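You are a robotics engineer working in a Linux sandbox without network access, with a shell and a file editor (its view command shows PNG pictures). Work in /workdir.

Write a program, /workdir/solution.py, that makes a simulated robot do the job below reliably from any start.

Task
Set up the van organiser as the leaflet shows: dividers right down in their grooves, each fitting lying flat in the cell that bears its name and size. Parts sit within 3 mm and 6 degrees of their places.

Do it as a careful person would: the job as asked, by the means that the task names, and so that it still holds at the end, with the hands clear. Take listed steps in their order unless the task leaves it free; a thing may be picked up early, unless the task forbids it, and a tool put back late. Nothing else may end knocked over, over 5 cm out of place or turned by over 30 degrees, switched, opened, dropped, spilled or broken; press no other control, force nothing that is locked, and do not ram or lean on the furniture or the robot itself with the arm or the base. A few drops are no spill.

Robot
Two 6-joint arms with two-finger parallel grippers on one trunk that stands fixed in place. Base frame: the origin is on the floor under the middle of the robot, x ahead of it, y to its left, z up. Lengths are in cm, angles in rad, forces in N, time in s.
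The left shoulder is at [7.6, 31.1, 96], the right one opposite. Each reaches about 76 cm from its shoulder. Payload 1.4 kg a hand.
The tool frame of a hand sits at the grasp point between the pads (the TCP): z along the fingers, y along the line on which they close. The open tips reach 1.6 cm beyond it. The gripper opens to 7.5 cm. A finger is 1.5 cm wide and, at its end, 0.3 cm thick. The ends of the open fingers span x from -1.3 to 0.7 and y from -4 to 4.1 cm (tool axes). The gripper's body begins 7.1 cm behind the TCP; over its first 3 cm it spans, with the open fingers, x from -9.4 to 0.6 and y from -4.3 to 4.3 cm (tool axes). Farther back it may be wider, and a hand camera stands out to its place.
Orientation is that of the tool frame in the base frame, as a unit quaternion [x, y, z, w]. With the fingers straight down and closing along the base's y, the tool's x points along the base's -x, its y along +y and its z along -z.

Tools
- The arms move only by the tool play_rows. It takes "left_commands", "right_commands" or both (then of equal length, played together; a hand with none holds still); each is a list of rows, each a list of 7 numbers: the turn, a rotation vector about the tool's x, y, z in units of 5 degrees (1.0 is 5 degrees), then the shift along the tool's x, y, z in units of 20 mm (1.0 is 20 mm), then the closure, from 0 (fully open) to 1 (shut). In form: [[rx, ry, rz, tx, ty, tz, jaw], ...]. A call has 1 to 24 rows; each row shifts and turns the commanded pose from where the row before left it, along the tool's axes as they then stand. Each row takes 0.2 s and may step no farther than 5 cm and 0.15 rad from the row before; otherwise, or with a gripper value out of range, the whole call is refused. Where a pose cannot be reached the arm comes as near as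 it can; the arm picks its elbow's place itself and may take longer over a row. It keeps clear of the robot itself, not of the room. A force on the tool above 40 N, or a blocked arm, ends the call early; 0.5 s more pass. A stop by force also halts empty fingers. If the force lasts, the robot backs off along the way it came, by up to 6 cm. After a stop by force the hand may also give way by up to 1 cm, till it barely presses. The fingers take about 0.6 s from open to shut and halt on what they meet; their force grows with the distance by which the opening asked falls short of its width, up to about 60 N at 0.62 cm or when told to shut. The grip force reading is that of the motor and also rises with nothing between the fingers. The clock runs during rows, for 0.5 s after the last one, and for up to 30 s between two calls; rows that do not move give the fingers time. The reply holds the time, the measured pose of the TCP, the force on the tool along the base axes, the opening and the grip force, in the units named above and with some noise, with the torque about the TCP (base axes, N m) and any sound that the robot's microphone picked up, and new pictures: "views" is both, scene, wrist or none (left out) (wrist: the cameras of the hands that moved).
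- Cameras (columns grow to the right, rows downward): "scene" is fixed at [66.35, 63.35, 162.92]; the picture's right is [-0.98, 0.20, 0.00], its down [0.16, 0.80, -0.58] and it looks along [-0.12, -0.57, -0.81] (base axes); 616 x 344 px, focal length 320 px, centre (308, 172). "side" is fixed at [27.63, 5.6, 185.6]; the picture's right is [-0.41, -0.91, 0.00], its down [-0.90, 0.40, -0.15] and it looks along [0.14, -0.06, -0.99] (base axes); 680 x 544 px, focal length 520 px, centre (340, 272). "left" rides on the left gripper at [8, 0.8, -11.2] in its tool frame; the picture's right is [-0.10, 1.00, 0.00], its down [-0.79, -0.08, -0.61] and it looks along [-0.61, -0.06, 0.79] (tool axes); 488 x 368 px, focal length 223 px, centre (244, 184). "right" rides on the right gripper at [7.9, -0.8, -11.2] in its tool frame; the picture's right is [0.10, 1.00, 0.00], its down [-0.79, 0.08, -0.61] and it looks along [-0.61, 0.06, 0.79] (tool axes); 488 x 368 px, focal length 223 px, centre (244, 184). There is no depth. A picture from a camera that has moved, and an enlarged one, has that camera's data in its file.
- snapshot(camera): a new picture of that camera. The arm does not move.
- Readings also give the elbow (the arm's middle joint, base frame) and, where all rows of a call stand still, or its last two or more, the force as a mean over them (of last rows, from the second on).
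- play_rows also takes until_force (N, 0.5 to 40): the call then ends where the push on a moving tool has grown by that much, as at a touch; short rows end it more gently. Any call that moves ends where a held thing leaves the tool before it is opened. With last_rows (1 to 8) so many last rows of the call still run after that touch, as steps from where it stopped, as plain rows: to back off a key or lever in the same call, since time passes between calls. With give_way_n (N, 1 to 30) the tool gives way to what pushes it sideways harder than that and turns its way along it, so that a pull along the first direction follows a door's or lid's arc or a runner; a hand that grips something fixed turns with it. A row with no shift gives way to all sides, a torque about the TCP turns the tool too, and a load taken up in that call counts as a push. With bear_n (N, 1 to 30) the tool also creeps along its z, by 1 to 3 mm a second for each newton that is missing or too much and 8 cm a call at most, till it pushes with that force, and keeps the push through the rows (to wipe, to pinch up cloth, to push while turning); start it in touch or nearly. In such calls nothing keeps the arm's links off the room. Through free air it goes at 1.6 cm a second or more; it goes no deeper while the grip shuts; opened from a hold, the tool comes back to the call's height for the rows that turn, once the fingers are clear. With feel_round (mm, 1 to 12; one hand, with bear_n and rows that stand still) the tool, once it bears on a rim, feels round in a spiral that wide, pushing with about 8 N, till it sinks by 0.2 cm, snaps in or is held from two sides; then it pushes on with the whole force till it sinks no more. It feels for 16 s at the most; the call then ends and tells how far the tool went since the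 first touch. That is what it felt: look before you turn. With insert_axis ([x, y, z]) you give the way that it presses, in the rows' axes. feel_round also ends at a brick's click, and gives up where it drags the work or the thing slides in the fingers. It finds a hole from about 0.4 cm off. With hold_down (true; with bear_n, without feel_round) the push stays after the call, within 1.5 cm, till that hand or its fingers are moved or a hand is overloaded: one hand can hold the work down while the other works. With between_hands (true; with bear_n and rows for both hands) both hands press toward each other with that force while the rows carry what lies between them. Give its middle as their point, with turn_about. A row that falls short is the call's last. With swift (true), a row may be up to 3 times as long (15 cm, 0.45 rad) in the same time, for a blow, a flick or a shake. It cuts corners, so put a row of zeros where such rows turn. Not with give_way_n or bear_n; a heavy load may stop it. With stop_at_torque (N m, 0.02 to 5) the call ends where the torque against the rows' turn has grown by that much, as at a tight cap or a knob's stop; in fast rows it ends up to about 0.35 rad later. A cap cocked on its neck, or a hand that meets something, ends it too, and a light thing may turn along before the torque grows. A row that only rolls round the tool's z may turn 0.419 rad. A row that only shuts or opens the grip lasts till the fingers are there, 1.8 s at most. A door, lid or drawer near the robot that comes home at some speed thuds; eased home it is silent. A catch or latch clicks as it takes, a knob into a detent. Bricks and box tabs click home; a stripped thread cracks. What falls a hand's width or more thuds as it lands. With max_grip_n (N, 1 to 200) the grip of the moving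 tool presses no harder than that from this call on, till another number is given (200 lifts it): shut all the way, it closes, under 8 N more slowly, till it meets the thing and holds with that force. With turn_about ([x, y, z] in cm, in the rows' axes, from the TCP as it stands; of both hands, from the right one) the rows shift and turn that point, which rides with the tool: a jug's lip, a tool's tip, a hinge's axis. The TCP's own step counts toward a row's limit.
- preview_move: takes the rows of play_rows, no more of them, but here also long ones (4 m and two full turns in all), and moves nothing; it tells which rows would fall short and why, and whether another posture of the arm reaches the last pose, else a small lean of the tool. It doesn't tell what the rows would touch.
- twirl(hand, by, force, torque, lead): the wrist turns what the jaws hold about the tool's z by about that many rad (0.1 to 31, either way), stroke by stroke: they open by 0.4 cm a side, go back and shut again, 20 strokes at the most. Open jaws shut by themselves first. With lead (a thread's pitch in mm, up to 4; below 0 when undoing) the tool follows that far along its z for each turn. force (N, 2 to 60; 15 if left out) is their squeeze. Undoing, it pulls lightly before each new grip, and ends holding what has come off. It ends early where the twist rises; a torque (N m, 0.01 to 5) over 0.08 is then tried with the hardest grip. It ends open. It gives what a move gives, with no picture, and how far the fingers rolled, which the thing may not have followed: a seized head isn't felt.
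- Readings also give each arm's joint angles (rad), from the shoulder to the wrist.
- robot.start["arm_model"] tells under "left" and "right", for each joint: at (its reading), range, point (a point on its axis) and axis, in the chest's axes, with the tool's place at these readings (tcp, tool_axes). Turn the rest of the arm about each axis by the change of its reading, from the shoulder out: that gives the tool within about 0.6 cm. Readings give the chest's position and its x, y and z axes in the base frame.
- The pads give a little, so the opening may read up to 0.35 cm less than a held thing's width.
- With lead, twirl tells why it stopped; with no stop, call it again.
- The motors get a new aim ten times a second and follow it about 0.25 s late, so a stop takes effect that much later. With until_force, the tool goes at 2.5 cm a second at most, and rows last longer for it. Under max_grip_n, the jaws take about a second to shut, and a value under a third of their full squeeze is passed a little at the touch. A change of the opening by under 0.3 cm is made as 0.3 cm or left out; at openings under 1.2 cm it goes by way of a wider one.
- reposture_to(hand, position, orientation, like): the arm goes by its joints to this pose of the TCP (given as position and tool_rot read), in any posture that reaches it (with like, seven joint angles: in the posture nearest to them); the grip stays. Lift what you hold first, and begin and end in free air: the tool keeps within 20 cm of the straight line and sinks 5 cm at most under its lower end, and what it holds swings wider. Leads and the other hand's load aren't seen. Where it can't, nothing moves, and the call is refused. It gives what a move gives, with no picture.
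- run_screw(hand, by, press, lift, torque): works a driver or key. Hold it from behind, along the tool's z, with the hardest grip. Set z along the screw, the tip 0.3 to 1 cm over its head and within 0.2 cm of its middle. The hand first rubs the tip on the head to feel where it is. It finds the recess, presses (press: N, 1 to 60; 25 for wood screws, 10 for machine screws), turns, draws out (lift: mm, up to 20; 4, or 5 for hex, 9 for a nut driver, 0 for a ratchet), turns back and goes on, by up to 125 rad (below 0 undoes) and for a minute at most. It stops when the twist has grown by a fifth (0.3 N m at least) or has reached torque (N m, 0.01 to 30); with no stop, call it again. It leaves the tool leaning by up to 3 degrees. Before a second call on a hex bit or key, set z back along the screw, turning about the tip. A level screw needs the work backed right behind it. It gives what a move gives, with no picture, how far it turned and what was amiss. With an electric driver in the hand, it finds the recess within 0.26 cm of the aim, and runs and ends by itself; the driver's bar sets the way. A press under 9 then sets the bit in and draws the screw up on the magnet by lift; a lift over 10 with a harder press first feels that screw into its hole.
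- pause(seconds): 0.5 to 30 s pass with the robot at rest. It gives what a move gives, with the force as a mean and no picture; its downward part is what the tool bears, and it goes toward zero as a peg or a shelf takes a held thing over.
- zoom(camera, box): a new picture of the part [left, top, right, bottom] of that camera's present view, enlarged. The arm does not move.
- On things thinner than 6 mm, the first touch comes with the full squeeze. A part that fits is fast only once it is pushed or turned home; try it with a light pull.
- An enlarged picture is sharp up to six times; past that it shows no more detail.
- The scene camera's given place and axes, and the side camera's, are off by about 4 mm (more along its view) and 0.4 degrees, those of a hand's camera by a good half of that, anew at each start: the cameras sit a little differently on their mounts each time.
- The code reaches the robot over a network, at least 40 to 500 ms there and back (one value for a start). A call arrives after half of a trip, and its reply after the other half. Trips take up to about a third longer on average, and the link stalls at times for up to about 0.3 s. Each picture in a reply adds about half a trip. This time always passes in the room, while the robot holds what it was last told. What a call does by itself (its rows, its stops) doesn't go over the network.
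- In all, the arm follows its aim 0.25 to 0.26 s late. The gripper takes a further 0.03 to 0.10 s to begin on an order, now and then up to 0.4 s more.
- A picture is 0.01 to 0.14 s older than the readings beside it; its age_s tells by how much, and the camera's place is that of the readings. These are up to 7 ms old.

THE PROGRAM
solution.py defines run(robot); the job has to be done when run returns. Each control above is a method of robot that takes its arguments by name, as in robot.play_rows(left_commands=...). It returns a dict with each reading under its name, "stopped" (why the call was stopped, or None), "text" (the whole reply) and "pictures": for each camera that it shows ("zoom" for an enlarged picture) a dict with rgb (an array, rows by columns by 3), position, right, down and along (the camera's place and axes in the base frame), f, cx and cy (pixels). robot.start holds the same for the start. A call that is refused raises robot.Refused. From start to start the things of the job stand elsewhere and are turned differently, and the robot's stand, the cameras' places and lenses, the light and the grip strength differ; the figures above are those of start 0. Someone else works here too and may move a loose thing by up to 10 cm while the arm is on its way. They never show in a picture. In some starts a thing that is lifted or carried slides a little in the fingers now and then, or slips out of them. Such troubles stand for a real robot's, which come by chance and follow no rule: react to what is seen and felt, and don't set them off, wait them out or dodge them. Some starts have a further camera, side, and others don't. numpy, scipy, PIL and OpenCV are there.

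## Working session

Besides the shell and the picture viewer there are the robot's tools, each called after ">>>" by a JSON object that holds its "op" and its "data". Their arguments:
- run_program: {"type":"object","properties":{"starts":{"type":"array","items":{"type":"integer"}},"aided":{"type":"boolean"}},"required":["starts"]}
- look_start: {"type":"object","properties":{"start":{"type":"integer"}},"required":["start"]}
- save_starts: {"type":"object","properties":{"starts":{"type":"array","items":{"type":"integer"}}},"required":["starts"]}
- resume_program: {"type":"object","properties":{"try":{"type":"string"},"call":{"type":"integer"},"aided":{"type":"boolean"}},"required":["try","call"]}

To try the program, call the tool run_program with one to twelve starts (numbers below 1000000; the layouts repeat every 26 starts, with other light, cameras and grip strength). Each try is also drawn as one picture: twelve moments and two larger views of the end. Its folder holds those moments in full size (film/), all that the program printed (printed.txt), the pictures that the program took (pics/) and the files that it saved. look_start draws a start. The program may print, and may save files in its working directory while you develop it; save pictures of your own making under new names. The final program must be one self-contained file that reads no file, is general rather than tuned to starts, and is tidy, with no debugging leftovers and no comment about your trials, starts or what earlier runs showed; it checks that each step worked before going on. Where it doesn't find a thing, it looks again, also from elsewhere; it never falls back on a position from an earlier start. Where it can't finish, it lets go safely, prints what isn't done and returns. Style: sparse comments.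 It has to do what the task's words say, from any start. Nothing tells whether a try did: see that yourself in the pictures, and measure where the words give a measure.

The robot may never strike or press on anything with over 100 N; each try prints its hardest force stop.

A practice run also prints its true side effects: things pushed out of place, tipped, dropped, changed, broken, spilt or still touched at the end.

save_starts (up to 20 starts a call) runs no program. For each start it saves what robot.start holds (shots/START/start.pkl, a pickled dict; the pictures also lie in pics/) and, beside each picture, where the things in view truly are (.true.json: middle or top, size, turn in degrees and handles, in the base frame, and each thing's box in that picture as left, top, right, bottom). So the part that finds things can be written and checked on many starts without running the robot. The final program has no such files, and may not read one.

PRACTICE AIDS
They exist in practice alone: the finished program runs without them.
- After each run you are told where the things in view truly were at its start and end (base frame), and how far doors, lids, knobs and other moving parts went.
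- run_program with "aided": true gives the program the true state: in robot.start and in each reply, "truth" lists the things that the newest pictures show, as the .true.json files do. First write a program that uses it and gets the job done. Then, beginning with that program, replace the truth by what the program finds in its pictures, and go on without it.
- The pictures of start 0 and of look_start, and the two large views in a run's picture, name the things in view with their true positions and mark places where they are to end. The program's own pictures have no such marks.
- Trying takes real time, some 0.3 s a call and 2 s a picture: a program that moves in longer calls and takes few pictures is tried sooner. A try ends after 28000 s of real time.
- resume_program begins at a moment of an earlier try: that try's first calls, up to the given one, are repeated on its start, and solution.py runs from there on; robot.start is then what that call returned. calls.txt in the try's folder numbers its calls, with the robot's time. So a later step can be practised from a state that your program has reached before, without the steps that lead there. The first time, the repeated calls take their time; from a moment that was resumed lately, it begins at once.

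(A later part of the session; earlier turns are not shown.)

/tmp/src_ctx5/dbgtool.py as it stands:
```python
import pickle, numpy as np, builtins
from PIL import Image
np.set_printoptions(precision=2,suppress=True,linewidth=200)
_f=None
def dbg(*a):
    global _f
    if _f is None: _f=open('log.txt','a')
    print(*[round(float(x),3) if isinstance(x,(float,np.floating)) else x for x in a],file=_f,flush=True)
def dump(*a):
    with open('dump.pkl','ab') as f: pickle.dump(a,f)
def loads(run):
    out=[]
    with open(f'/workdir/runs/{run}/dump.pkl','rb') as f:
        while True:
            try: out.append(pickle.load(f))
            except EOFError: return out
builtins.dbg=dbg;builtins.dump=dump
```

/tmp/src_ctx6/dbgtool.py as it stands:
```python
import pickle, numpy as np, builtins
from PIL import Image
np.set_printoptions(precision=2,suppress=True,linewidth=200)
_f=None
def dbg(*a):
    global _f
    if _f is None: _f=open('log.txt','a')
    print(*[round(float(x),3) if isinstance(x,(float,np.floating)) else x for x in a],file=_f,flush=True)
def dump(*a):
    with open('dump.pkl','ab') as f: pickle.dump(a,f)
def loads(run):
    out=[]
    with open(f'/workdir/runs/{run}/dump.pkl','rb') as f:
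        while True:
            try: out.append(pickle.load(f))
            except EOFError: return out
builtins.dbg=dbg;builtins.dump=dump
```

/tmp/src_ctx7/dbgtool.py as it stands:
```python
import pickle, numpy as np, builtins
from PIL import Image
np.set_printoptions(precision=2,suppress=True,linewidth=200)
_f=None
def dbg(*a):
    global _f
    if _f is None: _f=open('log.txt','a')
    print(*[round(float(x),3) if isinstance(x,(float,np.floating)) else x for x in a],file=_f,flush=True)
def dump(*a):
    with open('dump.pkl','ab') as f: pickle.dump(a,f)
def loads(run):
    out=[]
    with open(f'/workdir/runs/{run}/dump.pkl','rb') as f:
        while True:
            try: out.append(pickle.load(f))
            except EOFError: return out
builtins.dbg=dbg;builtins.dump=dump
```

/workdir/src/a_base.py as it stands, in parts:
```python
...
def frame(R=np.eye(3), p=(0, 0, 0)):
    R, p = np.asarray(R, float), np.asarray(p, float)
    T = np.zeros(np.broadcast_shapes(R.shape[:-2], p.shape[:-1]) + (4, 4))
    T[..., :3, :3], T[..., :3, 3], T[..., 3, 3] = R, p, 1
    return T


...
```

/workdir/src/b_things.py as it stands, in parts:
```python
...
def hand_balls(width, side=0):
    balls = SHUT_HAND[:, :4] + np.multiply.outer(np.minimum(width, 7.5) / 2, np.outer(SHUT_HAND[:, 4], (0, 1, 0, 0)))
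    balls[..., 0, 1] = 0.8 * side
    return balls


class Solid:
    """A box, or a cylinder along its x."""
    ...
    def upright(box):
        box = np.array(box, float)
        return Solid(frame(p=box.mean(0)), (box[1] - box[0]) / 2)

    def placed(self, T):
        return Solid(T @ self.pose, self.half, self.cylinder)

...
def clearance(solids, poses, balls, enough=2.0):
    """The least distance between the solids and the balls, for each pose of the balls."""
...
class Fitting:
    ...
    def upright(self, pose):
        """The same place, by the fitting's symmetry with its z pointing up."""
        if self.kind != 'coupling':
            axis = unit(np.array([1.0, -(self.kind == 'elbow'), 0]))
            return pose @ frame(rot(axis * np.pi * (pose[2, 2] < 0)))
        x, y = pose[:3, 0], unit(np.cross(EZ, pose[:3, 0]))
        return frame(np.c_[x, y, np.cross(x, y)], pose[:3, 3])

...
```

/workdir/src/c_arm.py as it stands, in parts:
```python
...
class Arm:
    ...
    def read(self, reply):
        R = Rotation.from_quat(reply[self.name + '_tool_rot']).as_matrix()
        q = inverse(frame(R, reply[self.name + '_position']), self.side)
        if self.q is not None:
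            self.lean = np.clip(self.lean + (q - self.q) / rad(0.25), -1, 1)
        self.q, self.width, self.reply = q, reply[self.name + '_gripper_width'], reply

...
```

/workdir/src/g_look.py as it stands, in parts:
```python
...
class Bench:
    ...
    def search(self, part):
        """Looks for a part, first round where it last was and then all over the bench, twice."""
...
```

```bash
cd /workdir/dev && cat s1.py; python3 s1.py 027 2>&1 | tail -60; sed -n 333,337p ../runs/027_start42/log.txt
```

```text
import sys,re,glob,numpy as np
np.set_printoptions(precision=1,suppress=True,linewidth=200)
num=lambda s:np.array(s.split(),float)
rows=[]
for run in sys.argv[1:]:
  for fn in sorted(glob.glob(f'/workdir/runs/{run}*/log.txt')):
    put=None;down=None
    for n,l in enumerate(open(fn)):
        if l.startswith('PUT'): put=l;down=None
        elif l.startswith('    down'): down=l
        elif ' grip ' in l: grip=l
        elif down and ' inspect ' in l:
            m=re.match(r'PUT (\w+ \d+) (\w+) \S+ from \[(.*?)\] to \[(.*?)\] w (\S+) z \[(.*?)\]',put)
            d=num(re.search(r'd \[(.*?)\]',l)[1]);e=re.search(r'ERR \[(.*?)\].*tilt (\S+) tray \[(.*?)\]',l)
            g=re.search(r'ERR \[(.*?)\] yaw (\S+) tilt (\S+) tray \[(.*?)\]',grip)
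            if e: rows.append((m[1],fn.split('/')[3][4:],n,m[2],m[5],num(m[6]),d[[0,1,5]],num(e[1])[:2]-num(e[3]),e[2],(num(g[1])[:2]-num(g[4]),g[2],g[3]) if g else '',down.strip()[5:]))
            down=None
for r in sorted(rows,key=lambda r:r[0]): print(*r[:5],'z',r[5],'d',r[6],'err',r[7],r[8],'grip',*r[9],r[10])
Traceback (most recent call last):
  File "/workdir/dev/s1.py", line 16, in <module>
    if e: rows.append((m[1],fn.split('/')[3][4:],n,m[2],m[5],num(m[6]),d[[0,1,5]],num(e[1])[:2]-num(e[3]),e[2],(num(g[1])[:2]-num(g[4]),g[2],g[3]) if g else '',down.strip()[5:]))
                       ~^^^
TypeError: 'NoneType' object is not subscriptable
    95 grip elbow 22 0.65 d [-0.5  0.   1.4 -0.6  1.8 -0.1] ERR [-1.1  0.6  0.8] yaw 0.0 tilt 2/1 tray [ 0.1 -0.1] 0.1/0
    down [ 0.1  0.2  0.   0.2 -0.9  0.4] [-2.7, 1.0, 4.5]
      look right [-0.9   0.34  0.01] [164 164 250 252] 
    96 inspect elbow 22 0.87 d [ 2.4  1.  -0.  -0.  -0.  -0.2] ERR [-0.4 -0.2 -0. ] yaw -0.1 tilt 0/0 tray [ 0.6 -0.3] 0.1/0
DONE elbow 22 3 1342.5
```

```bash
cd /workdir/dev && sed -i 's/ w (\\S+) z / w (\\S+) .*z /' s1.py && python3 s1.py 027 026 2>&1 | awk '{print}' | cut -c1-200 | grep "elbow"
```

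```text
elbow 15 start29 444 left 1.93 z [ 0.5  0.3 -0.8] d [ 0.6  0.3 -0.9] err [0.  0.1] 0/0 grip [ 0.4 -0.4] 0.2 0/1 [-0.1  0.3  1.1 -0.1 -0.3 -0.7] [-6.4, 3.0, 2.9]
elbow 15 start33 422 right 1.93 z [ 0.7 -0.1 -0.7] d [2.8 0.7 3.3] err [0.  0.5] 0/0 grip [-0.8  0. ] 0.1 0/5 [ 0.4 -0.2  0.6  0.3  0.  -0.4] [-6.3, -8.5, 1.4]
elbow 15 start33 438 left 1.93 z [ 0.2  0.  -1. ] d [ 1.2 -0.2  0.2] err [-0.2 -0.2] 0/0 grip [-0.5  0. ] 0.0 0/0 [ 0.5  0.4  0.9 -0.  -0.1  0. ] [-10.9, 5.6, 3.1]
elbow 15 start38 414 right 1.93 z [ 0.4  0.2 -0.9] d [ 0.1 -2.5  0.4] err [-0.4 -0.4] 0/0 grip [-0.6 -0.1] -0.8 0/1 [-0.5 -0.4  0.9 -0.2  0.1  0. ] [-8.5, -4.8, 2.2]
elbow 15 start38 430 right 1.93 z [-0.   0.3 -0.9] d [ 0.6 -2.  -2.1] err [-0.6 -0.7] 0/0 grip [-0.6  0.6] 0.1 0/2 [ 0.3  0.3  1.1 -0.  -0.  -0.5] [-2.5, -1.5, 1.9]
elbow 15 start38 450 right 1.93 z [ 0.   0.3 -0.9] d [-0.2 -1.   1.6] err [-0.5  0.3] 0/0 grip [-1.   0.1] -0.8 2/1 [-0.4 -0.3  0.6 -0.3 -0.   0.2] [-9.7, -5.3, 1.9]
elbow 15 start40 410 left 1.93 z [ 0.5 -0.3 -0.8] d [ 0.8  0.8 -0.2] err [-0.6  0.8] 0/0 grip [0.2 0.9] 0.7 1/0 [ 0.4  0.5  1.1  0.3 -0.3 -0.3] [-6.4, 1.6, 1.4]
elbow 15 start41 487 right 1.93 z [-0.1  0.3 -0.9] d [0.8 1.6 0.5] err [-0.5  0. ] 0/0 grip [-0.7 -0.1] -0.2 1/1 [ 1.   0.9 -1.4  0.1 -2.   0.1] [4.4, 5.5, 3.4]
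elbow 15 start42 421 right 1.93 z [ 0.4  0.4 -0.8] d [ 0.8 -0.3 -0.1] err [-0.7  0.6] 0/0 grip [-0.7 -0.2] 0.2 0/0 [ 0.4 -0.1  0.3  0.2 -0.4 -0.1] [1.6, 1.8, 2.4]
elbow 15 start43 407 right 1.93 z [ 0.4  0.1 -0.9] d [ 0.5 -0.3 -0.7] err [0.4 0.2] 0/0 grip [0.5 0.2] 0.3 1/1 [ 0.1 -0.4  0.4  0.3 -0.1 -0.6] [-0.2, -1.0, 3.2]
elbow 15 start44 434 right 1.93 z [ 0.1  0.1 -1. ] d [ 0.4 -1.2 -0.1] err [-0.4 -0.4] 0/0 grip [ 0.2 -0.3] 0.2 1/1 [-0.1 -0.4 -0.2  0.3 -0.1 -0. ] [-6.1, -3.6, 2.1]
elbow 15 start45 393 left 1.93 z [-0.1 -0.2 -1. ] d [ 0.7 -0.4  0. ] err [0.1 0.5] 0/0 grip [0.3 0.2] -0.1 0/0 [ 0.6 -0.2  0.2  0.1 -0.3 -0.3] [-5.2, 3.0, 2.3]
elbow 15 start46 392 right 1.93 z [ 0.5  0.3 -0.8] d [-0.1 -1.   0.3] err [0.6 0.1] 0/0 grip [ 1.4 -1.6] -0.1 1/0 [-0.1  0.   0.7 -0.2 -0.3  0.1] [-1.3, 0.4, 0.5]
elbow 15 start50 461 right 1.93 z [ 0.2  0.3 -0.9] d [ 0.3 -3.  -0.8] err [0.  0.4] 0/0 grip [0.9 1.1] -0.6 1/1 [-0.1 -0.1  1.1  0.1 -0.3 -0.2] [-1.9, -1.7, 1.5]
elbow 15 start50 477 right 1.93 z [ 0.   0.4 -0.9] d [-0.1 -0.6  0.2] err [-0.2  0. ] 0/0 grip [ 0.3 -0.1] -0.2 1/0 [ 0.1 -0.6  0.3  0.3 -0.   0.1] [-0.8, -0.4, 4.1]
elbow 15 start65 477 right 1.93 z [ 0.5 -0.3 -0.8] d [ 0.1  2.6 -3. ] err [-0.8  0.4] 0/0 grip [-0.4 -1.1] 0.4 1/3 [-0.1  0.7 -0.2  0.2  0.2 -0.6] [9.0, 6.1, 5.4]
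elbow 15 start0 459 left 1.93 z [ 0.4 -0.1 -0.9] d [-0.   0.2 -0.6] err [0.8 0.8] 0/0 grip [0.3 0.7] 0.4 0/0 [-0.1  0.3  0.6 -0.3  0.1 -0.4] [-10.9, 2.8, 1.9]
elbow 15 start11 439 right 1.93 z [ 0.1  0.5 -0.9] d [-0.5 -1.4  1. ] err [0.6 0.1] 0/0 grip [0.3 1.9] -0.0 0/2 [-0.7  0.3 -0.5 -0.2 -0.3  0.7] [-1.7, -2.2, 4.0]
elbow 15 start2 460 right 1.93 z [ 0.3  0.3 -0.9] d [-1.2 -1.8 -3.9] err [ 0.9 -0.1] 0/0 grip [0.3 1.5] -0.9 1/2 [ 0.8  1.  -0.8 -0.1 -0.9 -0.1] [-0.1, -0.2, 2.0]
elbow 15 start2 476 left 1.93 z [-0.  -0.3 -0.9] d [-0.5  0.2 -0.6] err [ 0.3 -0.3] 0/0 grip [ 0.3 -0.2] -0.6 2/1 [-0.1 -0.1  1.1 -0.1  0.3 -0. ] [1.2, 0.8, 1.3]
elbow 15 start4 522 right 1.93 z [ 0.1  0.6 -0.8] d [-0.3  0.2  0.3] err [ 0.5 -0.3] 0/0 grip [-0.1 -0.1] -0.4 1/1 [ 0.1  0.4  0.9  0.3 -0.8  0.1] [-7.8, -6.4, 3.1]
elbow 15 start48 479 left 1.93 z [-0.1 -0.3 -0.9] d [-0.2  1.5  0. ] err [-0.8  0.5] 0/0 grip [-0.5  0.3] 0.3 1/1 [-0.2  0.6 -0.4 -0.6  0.2  0. ] [1.7, 0.5, 4.1]
elbow 15 start49 428 right 1.93 z [ 0.3  0.4 -0.9] d [ 1.4 -1.7 -2. ] err [-0.2  0.5] 0/0 grip [-0.7  0.8] -0.6 0/1 [ 0.6  0.6  1.1 -0.1  0.2 -0.2] [-6.1, -3.4, 2.3]
elbow 15 start49 444 right 1.93 z [ 0.1  0.5 -0.9] d [ 1.7 -0.   1.9] err [-0.9  0.1] 0/0 grip [-0.3 -0.5] -0.3 1/0 [-0.6 -0.3  0.6  0.3  0.4  0.1] [-9.4, -5.7, 2.6]
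elbow 15 start5 475 left 1.93 z [-0.1 -0.3 -1. ] d [-0.   0.7  0.4] err [-0.6 -0.3] 0/0 grip [-0.8  0.3] 0.3 0/0 [-0.3  0.3 -0.3  0.   0.1  0.2] [1.9, -0.8, 3.0]
elbow 15 start6 402 right 1.93 z [ 0.6  0.2 -0.8] d [ 1.3 -1.3  0.1] err [-0.4 -0.5] 0/0 grip [-1.   0.3] -0.5 1/0 [ 0.5 -0.2  0.4 -0.4 -0.8  0.3] [-0.6, -0.9, 2.2]
elbow 15 start9 460 left 1.93 z [ 0.4 -0.1 -0.9] d [-0.2 -0.7  0. ] err [-0.2  0.9] 0/0 grip [-0.5  0.8] -0.4 1/0 [-0.1 -0.4  0.2 -0.3 -0.1  0. ] [-13.5, 7.8, 3.0]
elbow 22 start29 315 right 2.596 z [ 0.2 -0.3 -0.9] d [ 0.6  1.1 -6.3] err [ 0.6 -0.2] 0/0 grip [0.1 0.8] 0.1 1/2 [ 1.5  1.1  0.2  1.3 -0.4 -0.1] [-6.7, -3.4, 1.4]
elbow 22 start29 336 right 2.596 z [ 0.1  0.5 -0.9] d [ 0.5  0.9 -0.8] err [-0.2  0.7] 0/0 grip [ 1.4 -0.1] -1.3 0/4 [ 0.4  0.6 -0.   0.3 -0.3 -0.1] [-1.3, -0.9, 2.6]
elbow 22 start33 313 left 2.596 z [ 0.5  0.3 -0.8] d [2.2 0.6 0.6] err [-0.2  0.2] 0/0 grip [ 0.4 -0.8] 0.5 1/2 [ 0.5 -0.4  0.4  0.1  0.2  0.1] [4.1, -1.0, 2.9]
elbow 22 start33 327 right 2.596 z [-0.1  0.6 -0.8] d [ 0.8 -2.  -0.2] err [-0.8 -0.1] 0/0 grip [-0.9  0.4] 0.1 0/1 [-0.3 -0.4 -0.2  0.3 -0.5 -0.3] [0.1, -0.4, 2.5]
elbow 22 start38 282 right 2.596 z [ 0.2 -0.3 -0.9] d [ 0.  0. -3.] err [ 0.  -0.6] 0/0 grip [-0.7 -0.1] 0.4 0/2 [ 0.6  0.5  0.2  0.1 -0.1 -0.3] [-3.7, -0.9, 2.0]
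elbow 22 start40 306 right 2.596 z [ 0.5  0.2 -0.8] d [-2.9 -3.6 -0.6] err [0.3 0.1] 0/0 grip [-0.1  3.4] -0.3 1/3 [-0.  -0.2  0.7  0.4 -0.1  0.3] [2.3, 1.1, 1.9]
elbow 22 start40 322 right 2.596 z [ 0.6  0.1 -0.8] d [1.6 0.8 0.5] err [0.  0.7] 0/0 grip [-0.8  1. ] -0.5 0/0 [ 0.3  0.5  1.   0.7 -0.3  0.1] [3.5, 2.1, 1.9]
elbow 22 start41 385 right 2.596 z [-0.1  0.3 -0.9] d [-0.6 -1.5  0.7] err [-0.1  0.2] 0/0 grip [ 0.2 -0.3] -0.5 1/1 [ 0.1 -0.2 -0.6 -0.2 -1.   0.3] [11.3, 7.6, -1.6]
elbow 22 start42 319 right 2.596 z [ 0.2 -0.2 -1. ] d [ 0.8 -3.6  0. ] err [-0.6  0.5] 0/0 grip [-0.4  2.3] -0.5 0/3 [ 0.4 -0.   0.5  0.2  0.1  0.3] [0.1, -1.4, 2.8]
elbow 22 start42 335 right 2.596 z [ 0.4  0.  -0.9] d [ 2.4  1.  -0.2] err [-1.   0.1] 0/0 grip [-1.2  0.7] 0.0 2/1 [ 0.1  0.2  0.   0.2 -0.9  0.4] [-2.7, 1.0, 4.5]
elbow 22 start43 300 right 2.596 z [ 0.3 -0.2 -0.9] d [ 1.  -2.  -0.5] err [-0.2  0.2] 0/0 grip [0.9 0.4] -0.5 0/2 [ 0.6  0.1  0.8 -0.1  0.2  0. ] [2.6, 1.3, 2.4]
elbow 22 start43 316 right 2.596 z [ 0.4  0.  -0.9] d [ 0.   0.4 -0.2] err [ 0.1 -0.2] 0/0 grip [0. 0.] -0.6 0/0 [-0.3  0.1  1.1 -0.  -0.1  0.4] [0.5, 0.2, 2.4]
elbow 22 start44 315 right 2.596 z [-0.1  0.1 -1. ] d [-0.5  0.2  0.4] err [-0.7  0.4] 0/0 grip [-0.4  0.3] 0.5 1/0 [ 0.  -0.1  0.2  0.   0.2  0.2] [-2.3, 0.1, 3.4]
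elbow 22 start45 307 right 2.596 z [ 0.3 -0.4 -0.9] d [-0.4 -1.8  0.8] err [0.4 0.5] 0/0 grip [1.3 1.2] -0.9 0/4 [-0.4 -0.4  0.4  0.8  0.2 -0.2] [-1.2, -1.0, 2.5]
elbow 22 start46 304 right 2.596 z [ 0.2 -0.1 -1. ] d [ 0.3 -2.3 -1.3] err [0.3 0.2] 0/0 grip [1.2 0.6] -0.1 1/4 [-0.2 -0.1  0.1 -0.2 -0.1  0. ] [2.4, -0.1, 2.5]
elbow 22 start46 320 right 2.596 z [ 0.   0.2 -1. ] d [-0.6  0.  -0.8] err [ 0.5 -0.2] 1/0 grip [0.2 0.2] 0.1 1/4 [-0.5  0.3  1.4 -0.7  0.   0.4] [-0.9, 0.9, 3.3]
elbow 22 start50 310 left 2.596 z [ 0.6  0.3 -0.7] d [-0.   0.4  0.8] err [0.4 0.5] 0/0 grip [-0.7  0.4] -0.9 1/0 [ 0.1  0.2  0.2 -0.3 -0.2  0.6] [2.0, 1.8, 2.7]
elbow 22 start50 324 right 2.596 z [ 0.4 -0.  -0.9] d [ 3.4 -1.  -0.7] err [0.4 0.3] 0/0 grip [ 0.6 -0.3] -0.3 1/2 [ 0.1  0.1  0.7  0.3 -0.2 -0. ] [-1.9, -1.2, 2.9]
elbow 22 start50 340 right 2.596 z [ 0.5  0.  -0.9] d [-0.3 -0.6 -0.1] err [-0.1 -0.1] 0/0 grip [-0.2  0.5] -0.5 0/0 [-0.3 -0.5  0.  -0.1  0.1  0. ] [1.8, -1.0, 4.3]
elbow 22 start65 352 right 2.596 z [-0.   0.6 -0.8] d [ 1.9 -1.2  1.2] err [-0.8 -0.5] 0/0 grip [-0.3  0.5] -0.4 1/0 [-0.2 -0.  -0.  -0.8 -0.8  0. ] [5.6, 3.4, 0.9]
elbow 22 start65 368 right 2.596 z [ 0.7  0.1 -0.8] d [ 1.   0.2 -1. ] err [-0.1  0.4] 0/0 grip [-0.4  0.4] -0.4 0/1 [ 1.2  0.3 -0.   0.5 -0.8 -0.2] [-0.4, -0.3, 3.0]
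elbow 22 start0 314 right 2.596 z [-0.2  0.6 -0.8] d [-1.7  1.5  0.4] err [0.4 0.9] 0/0 grip [0.5 0.5] -0.4 0/0 [ 0.1 -0.   0.8 -0.6 -0.6  0.1] [4.0, 2.4, 2.3]
elbow 22 start0 330 right 2.596 z [ 0.6  0.1 -0.8] d [ 0.3 -1.4  0. ] err [0.4 0.9] 0/0 grip [0.1 1.6] 0.3 0/1 [ 0.1  0.3  0.3 -0.2 -0.3  0.1] [-6.7, -3.7, 2.9]
elbow 22 start11 317 right 2.596 z [ 0.2 -0.1 -1. ] d [ 1.1 -2.  -0.3] err [0.4 0.8] 0/0 grip [0.8 1.2] -0.8 0/4 [ 0.3  0.6  0.3  0.  -0.2 -0.6] [-0.1, -2.2, 3.2]
elbow 22 start11 333 right 2.596 z [ 0.   0.3 -0.9] d [-1.3 -1.5  0.4] err [0.  0.5] 0/0 grip [1.3 1.7] -0.9 0/5 [ 0.3  0.6  0.4  0.   0.  -0.1] [-3.6, -1.1, 1.6]
elbow 22 start2 342 left 2.596 z [ 0.4 -0.3 -0.9] d [ 2.9 -0.6  0.9] err [ 0.3 -0.3] 0/0 grip [ 0.6 -1.7] 0.3 1/1 [0.6 0.1 0.8 0.2 0.3 0.1] [0.3, 1.2, 3.8]
elbow 22 start2 356 right 2.596 z [-0.   0.5 -0.8] d [-0.5  0.1 -0.2] err [ 0.4 -0.6] 0/0 grip [1. 0.] -0.3 1/1 [-0.5  0.5 -0.1 -0.2 -0.  -0.3] [5.6, 2.2, 2.9]
elbow 22 start39 336 right 2.596 z [-0.2  0.6 -0.8] d [-0.9  0.1 -0.1] err [-0.9  0.4] 0/0 grip [ 0.1 -0.4] 0.3 1/1 [-0.3 -0.4 -0.4 -0.  -0.2 -0.2] [6.0, 3.0, 2.6]
elbow 22 start4 385 right 2.596 z [-0.3  0.5 -0.8] d [-0.8  0.7 -0.6] err [0.4 0.2] 0/0 grip [ 0.6 -0.1] -0.5 1/1 [ 0.2  0.   1.3  0.   0.4 -0.1] [-0.3, 0.2, 3.7]
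elbow 22 start48 376 left 2.596 z [ 0.  -0.6 -0.8] d [ 1.5 -0.9 -0.5] err [-1.   0.1] 0/0 grip [-0.3  0.8] -0.0 0/0 [ 2.1 -1.9 -0.9 -0.5 -1.6 -0.2] [-11.2, 5.6, 0.4]
elbow 22 start49 326 right 2.596 z [-0.1  0.1 -1. ] d [-0.5  0.9  0.2] err [-0.4  0.3] 0/0 grip [-0.5  0.4] 0.7 1/1 [-0.1  0.5  0.1 -0.3  0.2  0.1] [-6.0, 0.5, 0.1]
elbow 22 start5 371 right 2.596 z [-0.1  0.6 -0.8] d [-2.   0.4 -0.9] err [-0.6  0.3] 0/0 grip [0.  0.1] -0.1 1/1 [-0.3  0.2  0.8  0.7  0.5  0.1] [6.0, 3.0, -0.4]
elbow 22 start6 299 left 2.596 z [ 0.4  0.1 -0.9] d [ 1.5  1.4 -1.9] err [-0.8  0.1] 0/0 grip [ 0.3 -1.4] 1.0 1/4 [ 0.3  0.5  0.1 -0.2  0.1 -0.1] [-1.3, 0.9, 2.8]
elbow 22 start6 314 left 2.596 z [ 0.4 -0.1 -0.9] d [-1.   2.5 -0.8] err [-0.4  0.4] 0/0 grip [-0.5 -0.2] -0.1 1/0 [-0.4 -0.2  1.  -0.1  0.1  0.5] [-8.8, 4.4, 1.4]
elbow 22 start6 330 right 2.596 z [-0.   0.4 -0.9] d [-0.1 -0.4  0.1] err [-0.5 -0.3] 0/0 grip [0.  0.3] 0.4 0/1 [ 0.1 -0.6 -0.2  0.4 -0.4  0.3] [7.3, 2.5, 3.5]
elbow 22 start9 344 right 2.596 z [ 0.5  0.  -0.9] d [-1.2 -2.9 -0.3] err [-0.2  0.4] 0/0 grip [1.7 2.9] -0.7 1/2 [ 0.2  0.4  0.   0.7  0.3 -0.5] [-7.8, -1.5, 0.2]
elbow 22 start9 360 right 2.596 z [ 0.6  0.1 -0.8] d [-1.   0.6 -0.5] err [-1.2  0.8] 0/0 grip [-0.5  0.6] 0.5 0/0 [ 0.3  0.3  0.4 -0.2  0.1  0.2] [-10.6, -4.7, 3.3]
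```

```bash
cd /workdir && p(){ echo "== $1"; sed -n $2p runs/027_start$1/log.txt | sed 's/"clock.*hand out of reach/... /' | cut -c1-330 | grep -v "^      look"; }; p 44 80,108; p 44 150,176; p 45 142,180; p 46 84,108; p 42 130,146
```

```text
== 44
    shut 0.15 0.2 [ 0.6  0.5 -0.8  0.  -0.1 -0.2]
    16 grip divider 1.00 d [ 1.6 -0.  -1.2 -0.  -0.2 -0. ] ERR [ 0.1  0.5 -0.3] yaw 0.2 tilt 0/1 tray [ 0.  -0.2] 0.1/0
    17 grip divider 0.95 d [-0.5  0.   0.7 -0.  -0.1 -0. ] ERR [-0.2  0.7 -0.5] yaw 0.2 tilt 5/5 tray [-0.1  0.1] -0.0/0
    slot 0.4 [ 0.3 -1.2  0.8] [ 0.2 -0.5  0. ] [-0.7, -1.0, 3.3] ERR [-0.2  1.8 -0.9] yaw -0.2 tilt 6/5 tray [-0.1  0.1] -0.0/0
    slot 0.42 [ 2.3 -2.1  1. ] [ 0.2 -0.5 -0.6] [9.2, -11.8, -1.9] ERR [-1.4  0.4 -0.9] yaw 0.2 tilt 5/5 tray [-0.1  0.1] -0.0/0
    slot 1.3 [ 3.9 -3.6  4. ] [ 0.7 -1.  -0.9] [0.8, 1.0, 1.1] ERR [-0.6  0.  -1.3] yaw 0.0 tilt 6/6 tray [0.9 0.1] -0.0/0
    slot 2.3 [ 7.4 -8.4 17.5] [ 0.9 -2.8 -0.8] [-12.3, 13.5, 4.3] ERR [-0.1  0.2 -1.3] yaw -0.0 tilt 3/3 tray [0.9 0.1] -0.0/0
    18 grip divider 1.00 d [ 0.2  0.   0.1 -0.  -0.1 -0. ] ERR [0.2 0.5 0.1] yaw 0.0 tilt 3/3 tray [0.4 0.3] -0.1/0
    ends [ 7.34 -8.27 31.68  7.21 -7.98 36.67]
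TROUBLE placing divider the divider is not in its groove
    19 grip divider 1.00 d [ 0.8  0.  -0.3 -0.   0.4 -0. ] ERR [ 1.   0.1 -0.5] yaw 0.1 tilt 1/1 tray [0.3 0.5] -0.0/0
    20 grip divider 1.00 d [-0.6  0.  -0.3 -0.   0.1 -0. ] ERR [ 0.1  0.8 -0.3] yaw 0.2 tilt 4/4 tray [-0.   0.6] -0.0/0
    slot 0.4 [ 0.4 -1.1  0.7] [ 0.5 -0.3 -0.5] [2.4, -2.3, 1.8] ERR [-0.  -0.3 -1. ] yaw -0.0 tilt 5/6 tray [-0.   0.6] -0.0/0
    slot 0.42 [ 1.   0.5 -0.4] [-0.1 -0.1 -0.1] [-2.1, 4.9, 1.7] ERR [ 0.4  0.2 -0.5] yaw 0.2 tilt 5/5 tray [-0.   0.6] -0.0/0
    slot 1.3 [ 1.5 -0.5  2.1] [ 0.1 -0.3 -0.3] [0.8, -0.8, 3.6] ERR [-0.7  0.2 -1.8] yaw 0.1 tilt 5/5 tray [-0.   0.6] -0.0/0
    slot 2.3 [ 1.9 -1.1  3.1] [-0.1 -0.7 -0.2] [-10.4, 13.3, 1.8] ERR [ 0.1 -0.3 -0.6] yaw 0.2 tilt 1/1 tray [-0.   0.6] -0.0/0
    21 grip divider 0.98 d [ 0.1  0.  -0.5 -0.   0.3 -0. ] ERR [ 0.1  0.2 -0.9] yaw 0.1 tilt 0/1 tray [0.1 0.2] -0.1/0
== 44
    35 home divider 0.83 d [ 0.  -0.3 -0.  -0.2  0.  -0. ] ERR [-0.9  0.5  1. ] yaw 0.1 tilt 0/0
    36 home divider 0.83 d [-0.   0.2 -0.1  0.   0.  -0.1] ERR [-0.9  0.7  0.9] yaw -0.1 tilt 0/0
    at [ 0.   0.1  0.1 -0.3  0.1 -0.1] True [ 0.16  0.27  2.67 -0.44  1.62  0.16]
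    shut 0.15 0.2 [-0.8  0.2 -0.4 -0.3 -0.1 -0.1]
    37 grip divider 0.93 d [ 0.8  0.  -2.2  0.  -0.1  0. ] ERR [-0.2 -0.1 -0. ] yaw 0.4 tilt 0/0 tray [-0.5 -0.4] -0.1/0
    38 grip divider 0.96 d [0.2 0.  0.5 0.  0.  0. ] ERR [ 0.  -0.3  0.2] yaw 0.2 tilt 5/5 tray [-0.1 -0.6] 0.0/0
    slot 0.4 [ 1.2 -1.6  0.1] [ 0.1 -0.5 -0. ] [1.3, -4.8, -1.9] ERR [ 0.7  0.8 -0.5] yaw 0.0 tilt 5/5 tray [-0.1 -0.6] 0.0/0
    slot 0.42 [ 0.5 -2.7  2.9] [0.2 0.5 0.2] [4.9, -7.9, 0.4] ERR [ 0.2 -0.5 -0.7] yaw -0.2 tilt 5/4 tray [-0.1 -0.6] 0.0/0
    slot 1.3 [ 2.5 -4.2  2.6] [ 0.6 -0.4 -0.7] [-0.3, 2.4, 2.7] ERR [-0.7 -0.3 -1.1] yaw 0.2 tilt 5/5 tray [-0.1 -0.6] 0.0/0
TROUBLE placing divider the divider is not in its groove
    39 grip divider 0.95 d [ 0.1  0.  -0.1  0.   0.   0. ] ERR [ 0.5 -0.2  0.4] yaw 0.0 tilt 0/0 tray [-0.1 -0.2] -0.0/0
    40 grip divider 0.93 d [-0.1  0.   0.2  0.  -0.   0. ] ERR [-0.2 -0.4  0.3] yaw 0.2 tilt 4/4 tray [-0.  -0.2] 0.1/0
    slot 0.4 [ 0.3 -1.5  0.4] [ 0.2  0.  -0.3] [4.7, -6.4, -1.6] ERR [ 0.1 -0.6  0.3] yaw 0.2 tilt 5/5 tray [1.  1.8] 0.1/0
    slot 0.42 [ 0.8 -0.4  1.2] [-0.2  0.3 -0.1] [-2.4, 5.6, -3.4] ERR [ 0.5 -0.5 -0.2] yaw 0.4 tilt 5/5 tray [1.  1.8] 0.1/0
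    slot 1.3 [ 1.6 -1.5  1.4] [ 0.1 -0.2 -0.3] [1.8, -2.4, 2.7] ERR [-0.5 -0.5 -0.5] yaw 0.3 tilt 5/5 tray [1.  1.8] 0.1/0
    slot 2.3 [ 1.6 -2.8  2.7] [ 0.3 -0.6 -0.3] [-5.7, 10.0, 1.5] ERR [ 1.  -0.9  0. ] yaw 0.1 tilt 1/0 tray [1.  1.8] 0.1/0
== 45
    34 grip divider 0.90 d [ 1.4  0.  -1.2  0.  -0.6  0. ] ERR [-0.2 -0.3 -0.1] yaw 0.3 tilt 1/1 tray [-0.4 -0.5] -0.0/0
    35 grip divider 0.93 d [0.2 0.  0.1 0.  0.1 0. ] ERR [ 0.  -0.3 -0.8] yaw 0.1 tilt 5/5 tray [-0.1 -0.5] 0.1/0
    slot 0.4 [ 1.7 -1.7  1.1] [ 0.1 -0.8 -0. ] [3.1, -2.3, 3.1] ERR [1.2 0.7 0.7] yaw 0.1 tilt 6/6 tray [-0.1 -0.5] 0.1/0
    slot 0.42 [ 4.1 -2.3  1. ] [ 0.2 -0.8 -0.4] [6.4, -6.5, -1.6] ERR [0.4 0.4 0.4] yaw 0.3 tilt 6/6 tray [ 0.9 -0.5] 0.1/0
    slot 1.3 [ 5.3 -4.   2.4] [ 0.8 -1.4 -0.8] [-0.4, 1.7, 1.4] ERR [ 0.7 -0.  -0.5] yaw 0.3 tilt 6/7 tray [ 0.9 -0.5] 0.1/0
    slot 2.3 [ 7.1 -7.3 16.8] [ 0.5 -3.1 -0.2] [-11.0, 10.0, 4.8] ERR [-0.4 -0.7 -1.8] yaw 0.1 tilt 3/3 tray [ 0.9 -0.5] 0.1/0
    36 grip divider 0.94 d [ 0.3  0.  -0.1  0.  -0.2  0. ] ERR [ 0.9 -0.2 -0.8] yaw 0.2 tilt 3/3 tray [ 0.7 -0.5] 0.0/0
    ends [ 6.84 -7.15 30.37  6.66 -6.68 36.11]
TROUBLE placing divider the divider is not in its groove
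    37 grip divider 0.90 d [0.4 0.  0.7 0.  0.2 0. ] ERR [ 0.8  0.1 -0.2] yaw 0.1 tilt 0/0 tray [ 0.6 -0.4] 0.0/0
    38 grip divider 0.94 d [-0.5  0.  -0.4  0.   0.   0. ] ERR [ 0.2  0.4 -0.6] yaw 0.4 tilt 5/5 tray [ 0.2 -0.1] 0.1/0
    slot 0.4 [0.8 0.3 0.7] [-0.2 -0.7 -0. ] [-0.1, 0.4, 3.3] ERR [-0.5  0.2 -0.7] yaw 0.2 tilt 6/6 tray [ 0.2 -0.1] 0.1/0
    slot 0.42 [ 1.   0.9 -0.5] [-0.2 -0.3 -0.1] [8.9, -8.8, -2.5] ERR [ 0.7  0.9 -0.5] yaw 0.3 tilt 5/5 tray [ 0.2 -0.1] 0.1/0
    slot 1.3 [ 1.3 -0.2  2.1] [ 0.  -0.6 -0.3] [-0.3, 2.5, 4.0] ERR [ 0.3 -0.1 -0.5] yaw 0.3 tilt 6/6 tray [0.2 0.9] 0.1/0
    slot 2.3 [ 1.1 -0.3  1.4] [-0.3 -0.6  0.1] [-9.3, 9.3, 1.2] ERR [ 0.7  0.4 -0.3] yaw 0.1 tilt 1/1 tray [0.2 0.9] 0.1/0
    39 grip divider 0.90 d [ 0.3  0.  -0.2  0.   0.   0. ] ERR [ 1.6  0.5 -0.3] yaw 0.2 tilt 1/1 tray [0.4 0.5] -0.0/0
    ends [-0.12 -0.07 14.18 -0.13  0.25 15.28]
STOP left None ... , approached as far as the arm can: row 1 (row 1: the arm would meet the other arm; short by 0.9 cm and 0.017 rad)\nright_position: [45.6, -15.47, 91.1]\nright_tool_rot: [-0.615, 0.688, 0.294, 0.248]\nright_wrist_force: [-1.7, -0.5, 2.0]\nright_torque: [-0.09, 0.14, -0.08]\nright_gripper_width: 0.0\nright_grip
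REFUSED it found no way there; nothing moved
STOP left None ... , approached as far as the arm can: row 1 (row 1: the arm would meet the other arm; short by 1.2 cm and 0.017 rad)\nright_position: [45.59, -15.47, 91.09]\nright_tool_rot: [-0.615, 0.688, 0.294, 0.248]\nright_wrist_force: [-1.7, -0.6, 1.5]\nright_torque: [-0.12, 0.11, -0.08]\nright_gripper_width: 0.0\nright_gr
REFUSED it found no way there; nothing moved
    40 inspect divider 0.86 d [ 0.1  0.1 -0.5 -0.  -0.3 -0.2] ERR [-0.1  0.6 -0.5] yaw -0.4 tilt 0/0 tray [-0.5  0.4] -0.2/0
    41 inspect divider 0.86 d [ 0.1  0.1 -0.5 -0.  -0.3 -0.2] ERR [-0.1  0.6 -0.5] yaw -0.4 tilt 0/0 tray [-0.5  0.4] -0.2/0
DONE divider 1 729.6
== 46
    17 grip divider 0.98 d [ 1.4  0.  -1.4 -0.  -0.3 -0. ] ERR [ 0.1  1.  -1. ] yaw 0.0 tilt 0/1 tray [-0.1 -0.1] 0.1/0
    18 grip divider 1.00 d [-0.1  0.   0.  -0.  -0.  -0. ] ERR [-0.2  1.4  0.1] yaw 0.2 tilt 4/4 tray [-0.2  0.4] 0.0/0
    slot 0.4 [ 0.5 -1.3  0.5] [ 0.5 -0.7 -0.2] [2.0, -3.7, 1.9] ERR [-0.2  2.1 -1. ] yaw -0.2 tilt 6/6 tray [-0.2  0.4] 0.0/0
    slot 0.42 [ 2.4 -2.1  2.5] [ 0.3 -0.3 -0.4] [-2.9, 5.9, 0.7] ERR [-0.4  0.5 -0.5] yaw 0.1 tilt 5/5 tray [-0.2  0.4] 0.0/0
    slot 1.3 [ 3.4 -2.9  6.2] [ 0.5 -0.8 -0.9] [-1.5, 4.6, 2.9] ERR [-1.1  0.1 -1.2] yaw 0.2 tilt 6/6 tray [0.8 0.4] 0.0/0
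    slot 2.3 [ 0.9 -4.9  4.6] [ 0.6 -0.6 -0.4] [-8.4, 10.2, 0.5] ERR [-0.   0.6 -0. ] yaw -0.1 tilt 1/1 tray [0.8 0.4] 0.0/0
    19 grip divider 0.96 d [ 0.1 -0.  -0.7 -0.   0.5 -0. ] ERR [ 0.5  0.8 -0.8] yaw -0.1 tilt 1/1 tray [0.7 0.5] -0.1/0
    ends [-0.57 -4.87 17.06 -0.58 -4.84 17.32]
TROUBLE placing divider the divider is not in its groove
    20 grip divider 1.00 d [ 0.6  0.   1.3  0.  -0.2  0. ] ERR [ 1.2  1.  -0.2] yaw -0.2 tilt 1/1 tray [0.8 0.2] -0.1/0
    21 grip divider 1.00 d [ 0.2  0.   0.4 -0.  -0.4 -0. ] ERR [ 0.7  0.6 -0.4] yaw 0.2 tilt 5/5 tray [0.8 0.2] -0.1/0
    slot 0.4 [ 0.6 -0.6  1. ] [ 0.3 -0.3 -0.5] [2.2, -1.9, 1.7] ERR [0.1 0.7 0.2] yaw -0.1 tilt 5/5 tray [0.8 0.2] -0.1/0
    slot 0.42 [ 1.2 -0.3 -0.6] [-0.  -0.1 -0.4] [-5.1, 8.2, -1.2] ERR [1.5 0.2 0.3] yaw 0.2 tilt 5/5 tray [0.8 0.2] -0.1/0
    slot 1.3 [ 1.4 -0.1  2.7] [ 0.2 -0.2  0.1] [2.4, -0.6, 3.3] ERR [ 0.   0.8 -0.1] yaw -0.3 tilt 5/5 tray [0.8 0.2] -0.1/0
    slot 2.3 [ 1.2 -0.4  5.7] [-0.1 -0.9  0.3] [-10.0, 12.6, 1.8] ERR [1.2 0.5 0.2] yaw -0.2 tilt 1/1 tray [0.8 0.2] -0.1/0
== 42
    30 inspect divider 0.97 d [-0.9  1.3 -0.3 -0.1  0.4 -0.3] ERR [-0.9  1.3 -0.3] yaw -0.3 tilt 0/0
    31 inspect divider 0.97 d [-0.9  1.3 -0.3 -0.1  0.4 -0.3] ERR [-0.9  1.3 -0.3] yaw -0.3 tilt 0/0
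PUT divider right 3.6 from [-8.6 33.3  1.8] to [-5.1 -6.   2.2] w 0.2 skew 0.0 gc 0.6 z [ 0.76 -0.01 -0.65] 581.3
    32 home divider 0.91 d [ 0.  -0.3  0.  -0.3  0.   0.3] ERR [-0.9  1.  -0.3] yaw -0.1 tilt 1/0
    33 home divider 0.74 d [ 0.  -0.1  0.1 -0.2  0.   0.1] ERR [-0.9  0.9 -0.1] yaw 0.1 tilt 1/0
    at [ 4.9 -3.   1.9  0.4  0.1 -0.3] False [1.13 1.32 0.7  0.63 2.33 0.96]
TROUBLE divider the hand met something
    34 inspect divider 0.92 d [ 1.   2.2  0.1  1.5  0.  -0.2] ERR [ 0.2  3.1 -0. ] yaw -0.1 tilt 1/0
    35 inspect divider 0.92 d [ 1.   2.2  0.1  1.5  0.  -0.2] ERR [ 0.2  3.1 -0. ] yaw -0.1 tilt 1/0
PUT divider left 1.6 from [-8.5 33.5  1.8] to [-5.1  9.   2.2] w 0.2 skew 0.0 gc 0.1 z [ 0.49  0.01 -0.87] 647.0
```

```bash
cd /workdir/runs && for f in */log.txt; do awk -v f=$f '/^PUT/{p=$2" "$3; n++} /held thing left|^LOST/{print f, "put#"n, p, substr($0,1,60)}' $f; done; echo; for f in 02[1-7]*/log.txt; do awk -v f=$f '/^PUT/{p=$2" "$3; n++} /^MOVED/{print f, "put#"n, p, substr($0,1,110)}' $f; done
```

```text
016_start4/log.txt put#13 divider right LOST right clock: 1837.7
016_start4/log.txt put#14 divider left LOST left clock: 2015.9
018_start7/log.txt put#17 cross 15 STOP right stopped in row 7 (right hand): the held thing lef
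019_start22/log.txt put#15 coupling 22 STOP right stopped in row 5 (right hand): the held thing lef
021_start10/log.txt put#12 cross 15 STOP right stopped in row 6 (right hand): the held thing lef
021_start13/log.txt put#15 coupling 22 STOP right stopped in row 7 (right hand): the held thing lef
021_start13/log.txt put#17 coupling 22 STOP right stopped in row 8 (right hand): the held thing lef
021_start25/log.txt put#18 elbow 15 STOP right stopped in row 8 (right hand): the held thing lef
026_start48/log.txt put#10 tee 22 STOP right stopped in row 5 (right hand): the held thing lef
026_start5/log.txt put#12 elbow 22 STOP left stopped in row 7 (left hand): the held thing left 
027_start38/log.txt put#12 cross 15 STOP right stopped in row 7 (right hand): the held thing lef
027_start38/log.txt put#14 tee 15 STOP right stopped in row 8 (right hand): the held thing lef
027_start41/log.txt put#11 tee 22 STOP right stopped in row 5 (right hand): the held thing lef
027_start41/log.txt put#13 elbow 22 STOP left stopped in row 9 (left hand): the held thing left 

021_start13/log.txt put#15 coupling 22 MOVED large coupling [  4.7 -15.2   1.7] -> [  4.5 -15.5   1.7] 0 1.0
021_start25/log.txt put#18 elbow 15 MOVED small elbow [ -9.5 -29.8   1. ] -> [-13.4 -23.9   1. ] 180 151.0
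021_start8/log.txt put#1 coupling 22 MOVED large tee [ -4.1 -38.8   1.3] -> [  1.5 -31.7   1.3] 0 -129.0
026_start39/log.txt put#21 elbow 15 MOVED small elbow [ 18.1 -36.5  -0.2] -> [ 20.3 -34.8  -0.2] 0 -120.0
026_start39/log.txt put#22 elbow 15 MOVED small elbow [ 20.3 -34.8  -0.2] -> [ 21.  -35.   -0.2] 0 -109.0
026_start39/log.txt put#24 divider right MOVED large elbow [ 4.8 -7.5  1.7] -> [ 3.8 -7.8  2.5] 2 -89.0
026_start39/log.txt put#24 divider right MOVED small coupling [-5.4 15.   1.4] -> [-6.7 16.4  1.8] 111 -179.0
026_start39/log.txt put#24 divider right MOVED small tee [-5.3 -1.5  1.4] -> [-6.3 -1.9  2.2] 2 -88.0
026_start39/log.txt put#24 divider right MOVED large coupling [  5.  -14.9   1.7] -> [  4.1 -13.9   2.7] 60 1.0
026_start39/log.txt put#24 divider right MOVED small cross [ -5.3 -12.    1.4] -> [ -6.2 -12.5   2.5] 2 -89.0
026_start39/log.txt put#24 divider right MOVED van organiser [-0.3  0.   2. ] -> [-1.3 -0.3  2.7] 2 -89.0
026_start39/log.txt put#24 divider right MOVED large cross [ 4.6 12.   1.7] -> [ 3.5 11.6  2. ] 2 -179.0
026_start39/log.txt put#24 divider right MOVED large tee [4.7 1.5 1.7] -> [3.7 1.2 2.3] 2 -89.0
026_start39/log.txt put#24 divider right MOVED large elbow [ 3.8 -7.8  2.5] -> [ 4.2 -7.9  1.7] 0 -88.0
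026_start39/log.txt put#24 divider right MOVED small coupling [-6.7 16.4  1.8] -> [-6.7 15.6  1.4] 83 -178.0
026_start39/log.txt put#24 divider right MOVED small tee [-6.3 -1.9  2.2] -> [-6.  -2.2  1.4] 0 -87.0
026_start39/log.txt put#24 divider right MOVED large coupling [  4.1 -13.9   2.7] -> [  4.7 -15.    1.7] 17 2.0
026_start39/log.txt put#24 divider right MOVED small cross [ -6.2 -12.5   2.5] -> [ -5.7 -12.7   1.4] 0 -88.0
026_start39/log.txt put#24 divider right MOVED van organiser [-1.3 -0.3  2.7] -> [-1.  -0.6  2. ] 0 -88.0
026_start39/log.txt put#24 divider right MOVED large tee [3.7 1.2 2.3] -> [3.9 1.  1.7] 0 -88.0
026_start4/log.txt put#5 divider left MOVED van organiser [-0.2  0.1  2. ] -> [0.2 0.  2. ] 0 -90.0
026_start4/log.txt put#21 elbow 15 MOVED small elbow [-13.5   3.3   1. ] -> [-13.6  -1.8   1. ] 0 -7.0
026_start48/log.txt put#10 tee 22 MOVED large tee [-13.7 -31.    1.3] -> [-14.6 -36.6   1.4] 5 -102.0
026_start5/log.txt put#3 divider right MOVED van organiser [-0.2  0.   2. ] -> [ 0.1 -0.2  2. ] 0 -90.0
026_start5/log.txt put#12 elbow 22 MOVED large elbow [ 4.7 34.6  1.3] -> [ 3.1 34.6  1.3] 0 142.0
026_start6/log.txt put#7 cross 22 MOVED large cross [-16.2 -26.1   1.3] -> [-10.  -26.8   1.3] 0 -117.0
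027_start38/log.txt put#14 tee 15 MOVED small tee [ 12.3 -34.6   1. ] -> [ 13.1 -34.8   1. ] 0 -104.0
027_start41/log.txt put#11 tee 22 MOVED large tee [-13.7 -30.    1.3] -> [-14.4 -33.    1.3] 180 -32.0
027_start41/log.txt put#13 elbow 22 MOVED large elbow [18.2 27.6  0.1] -> [17.8 28.1  0.5] 19 70.0
027_start42/log.txt put#19 coupling 15 MOVED small coupling [19.2 35.2 -0.2] -> [18.  28.  -0.2] 115 -105.0
027_start44/log.txt put#16 elbow 15 MOVED small elbow [ 15.2 -28.6   1. ] -> [ 10.1 -28.2   1. ] 0 -16.0
```

```bash
cd /workdir/dev && cat > m1.py <<'E'
import sys,re,glob; sys.path[:0]=['/workdir/src','/workdir/dev']
from dbgtool import *
from h_job import *
import pickle
for fn in sorted(glob.glob('/workdir/runs/02*/calls.txt'))[:1]: print(open(fn).read()[:600])
for fn in sorted(glob.glob('/workdir/runs/0[12]*/log.txt')):
    for l in open(fn):
        if 'meet the other' in l:
            g=lambda k:np.array(eval(re.search(k+r': (\[.*?\])',l)[1]))
            try:
                T={n:frame(Rotation.from_quat(g(n+'_tool_rot')).as_matrix(),g(n+'_position')) for n in('left','right')}
            except Exception as e: print(fn,'?');continue
            out=[]
            for a,b,s in (('left','right',-1),('right','left',1)):
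                boxes=[[[x0,-y,z0],[x1,y,z1]] for x0,x1,y,z0,z1 in HAND_BOXES]
                sol=[Solid.upright(box).placed(T[a]) for box in (*boxes,*BODY_BOXES)]
                out.append(clearance(sol,T[b][None],hand_balls(0.,s),20)[0])
            print(fn.split('/')[3],l[:11],np.round(out,1),T['left'][:3,3],T['right'][:3,3],re.search(r'short by [^)]*',l)[0])
E
python3 m1.py
```

```text
1 5.6 s play_rows
2 11.1 s play_rows
3 11.9 s play_rows
4 12.8 s play_rows
5 16.2 s play_rows
6 17.1 s play_rows
7 21.3 s play_rows
8 22.2 s play_rows
9 27.9 s play_rows
10 30.2 s play_rows
11 31.1 s play_rows
12 36.7 s play_rows
13 38.9 s play_rows
14 39.8 s play_rows
15 45.8 s play_rows
16 50.5 s play_rows
17 51.3 s play_rows
18 54.4 s play_rows
19 55.2 s play_rows
20 59.0 s play_rows
21 59.9 s play_rows
22 63.9 s play_rows
23 64.8 s play_rows
24 67.5 s play_rows
25 68.4 s play_rows
26 72.2 s play_rows
27 73.1 s play_rows
28 78.7 s play_rows
29 84.2 s play_rows
30 85.6 s play_rows
31 86.5 s 
019_start4 STOP left N [3.3 3.9] [50.16 -0.31 80.73] [ 50.33 -11.81  90.72] short by 0.4 cm and 0.017 rad
020_start8 STOP left N [3.5 3.5] [54.46 -6.47 82.77] [ 54.63 -17.82  93.95] short by 0.6 cm and 0.017 rad
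020_start8 STOP left N [2.9 2.9] [54.42 -6.17 82.76] [ 54.61 -17.31  93.06] short by 1.3 cm and 0.052 rad
020_start8 STOP left N [3.1 3.3] [53.16 -5.97 82.43] [ 54.19 -17.3   92.98] short by 0.4 cm and 0.017 rad
024_start22 STOP left N [3.  2.2] [54.59 -8.72 94.75] [ 30.73 -13.09  98.25] short by 3.4 cm and 0.052 rad
026_start0 STOP right  [3.7 3.3] [50.79  0.71 82.94] [ 51.66 -10.74  91.9 ] short by 0.7 cm and 0.017 rad
026_start48 STOP right  [3.6 3.1] [50.41  0.08 83.63] [ 49.94 -11.56  90.87] short by 0.5 cm and 0.017 rad
027_start40 STOP left N [3.1 3.1] [45.95  1.52 81.8 ] [ 46.78 -10.29  91.77] short by 0.3 cm and 0.017 rad
027_start45 STOP right  [4.1 4.1] [45.31 -4.04 82.98] [ 45.69 -16.54  91.51] short by 0.3 cm and 0.017 rad
027_start45 STOP left N [3.3 3.9] [45.26 -4.19 79.3 ] [ 45.6  -15.47  91.1 ] short by 0.9 cm and 0.017 rad
027_start45 STOP left N [3.3 3.9] [45.26 -4.15 79.34] [ 45.59 -15.47  91.09] short by 1.2 cm and 0.017 rad
027_start46 STOP right  [3.5 3.7] [50.47 -1.99 83.14] [ 51.66 -13.38  91.75] short by 0.3 cm and 0.017 rad
```

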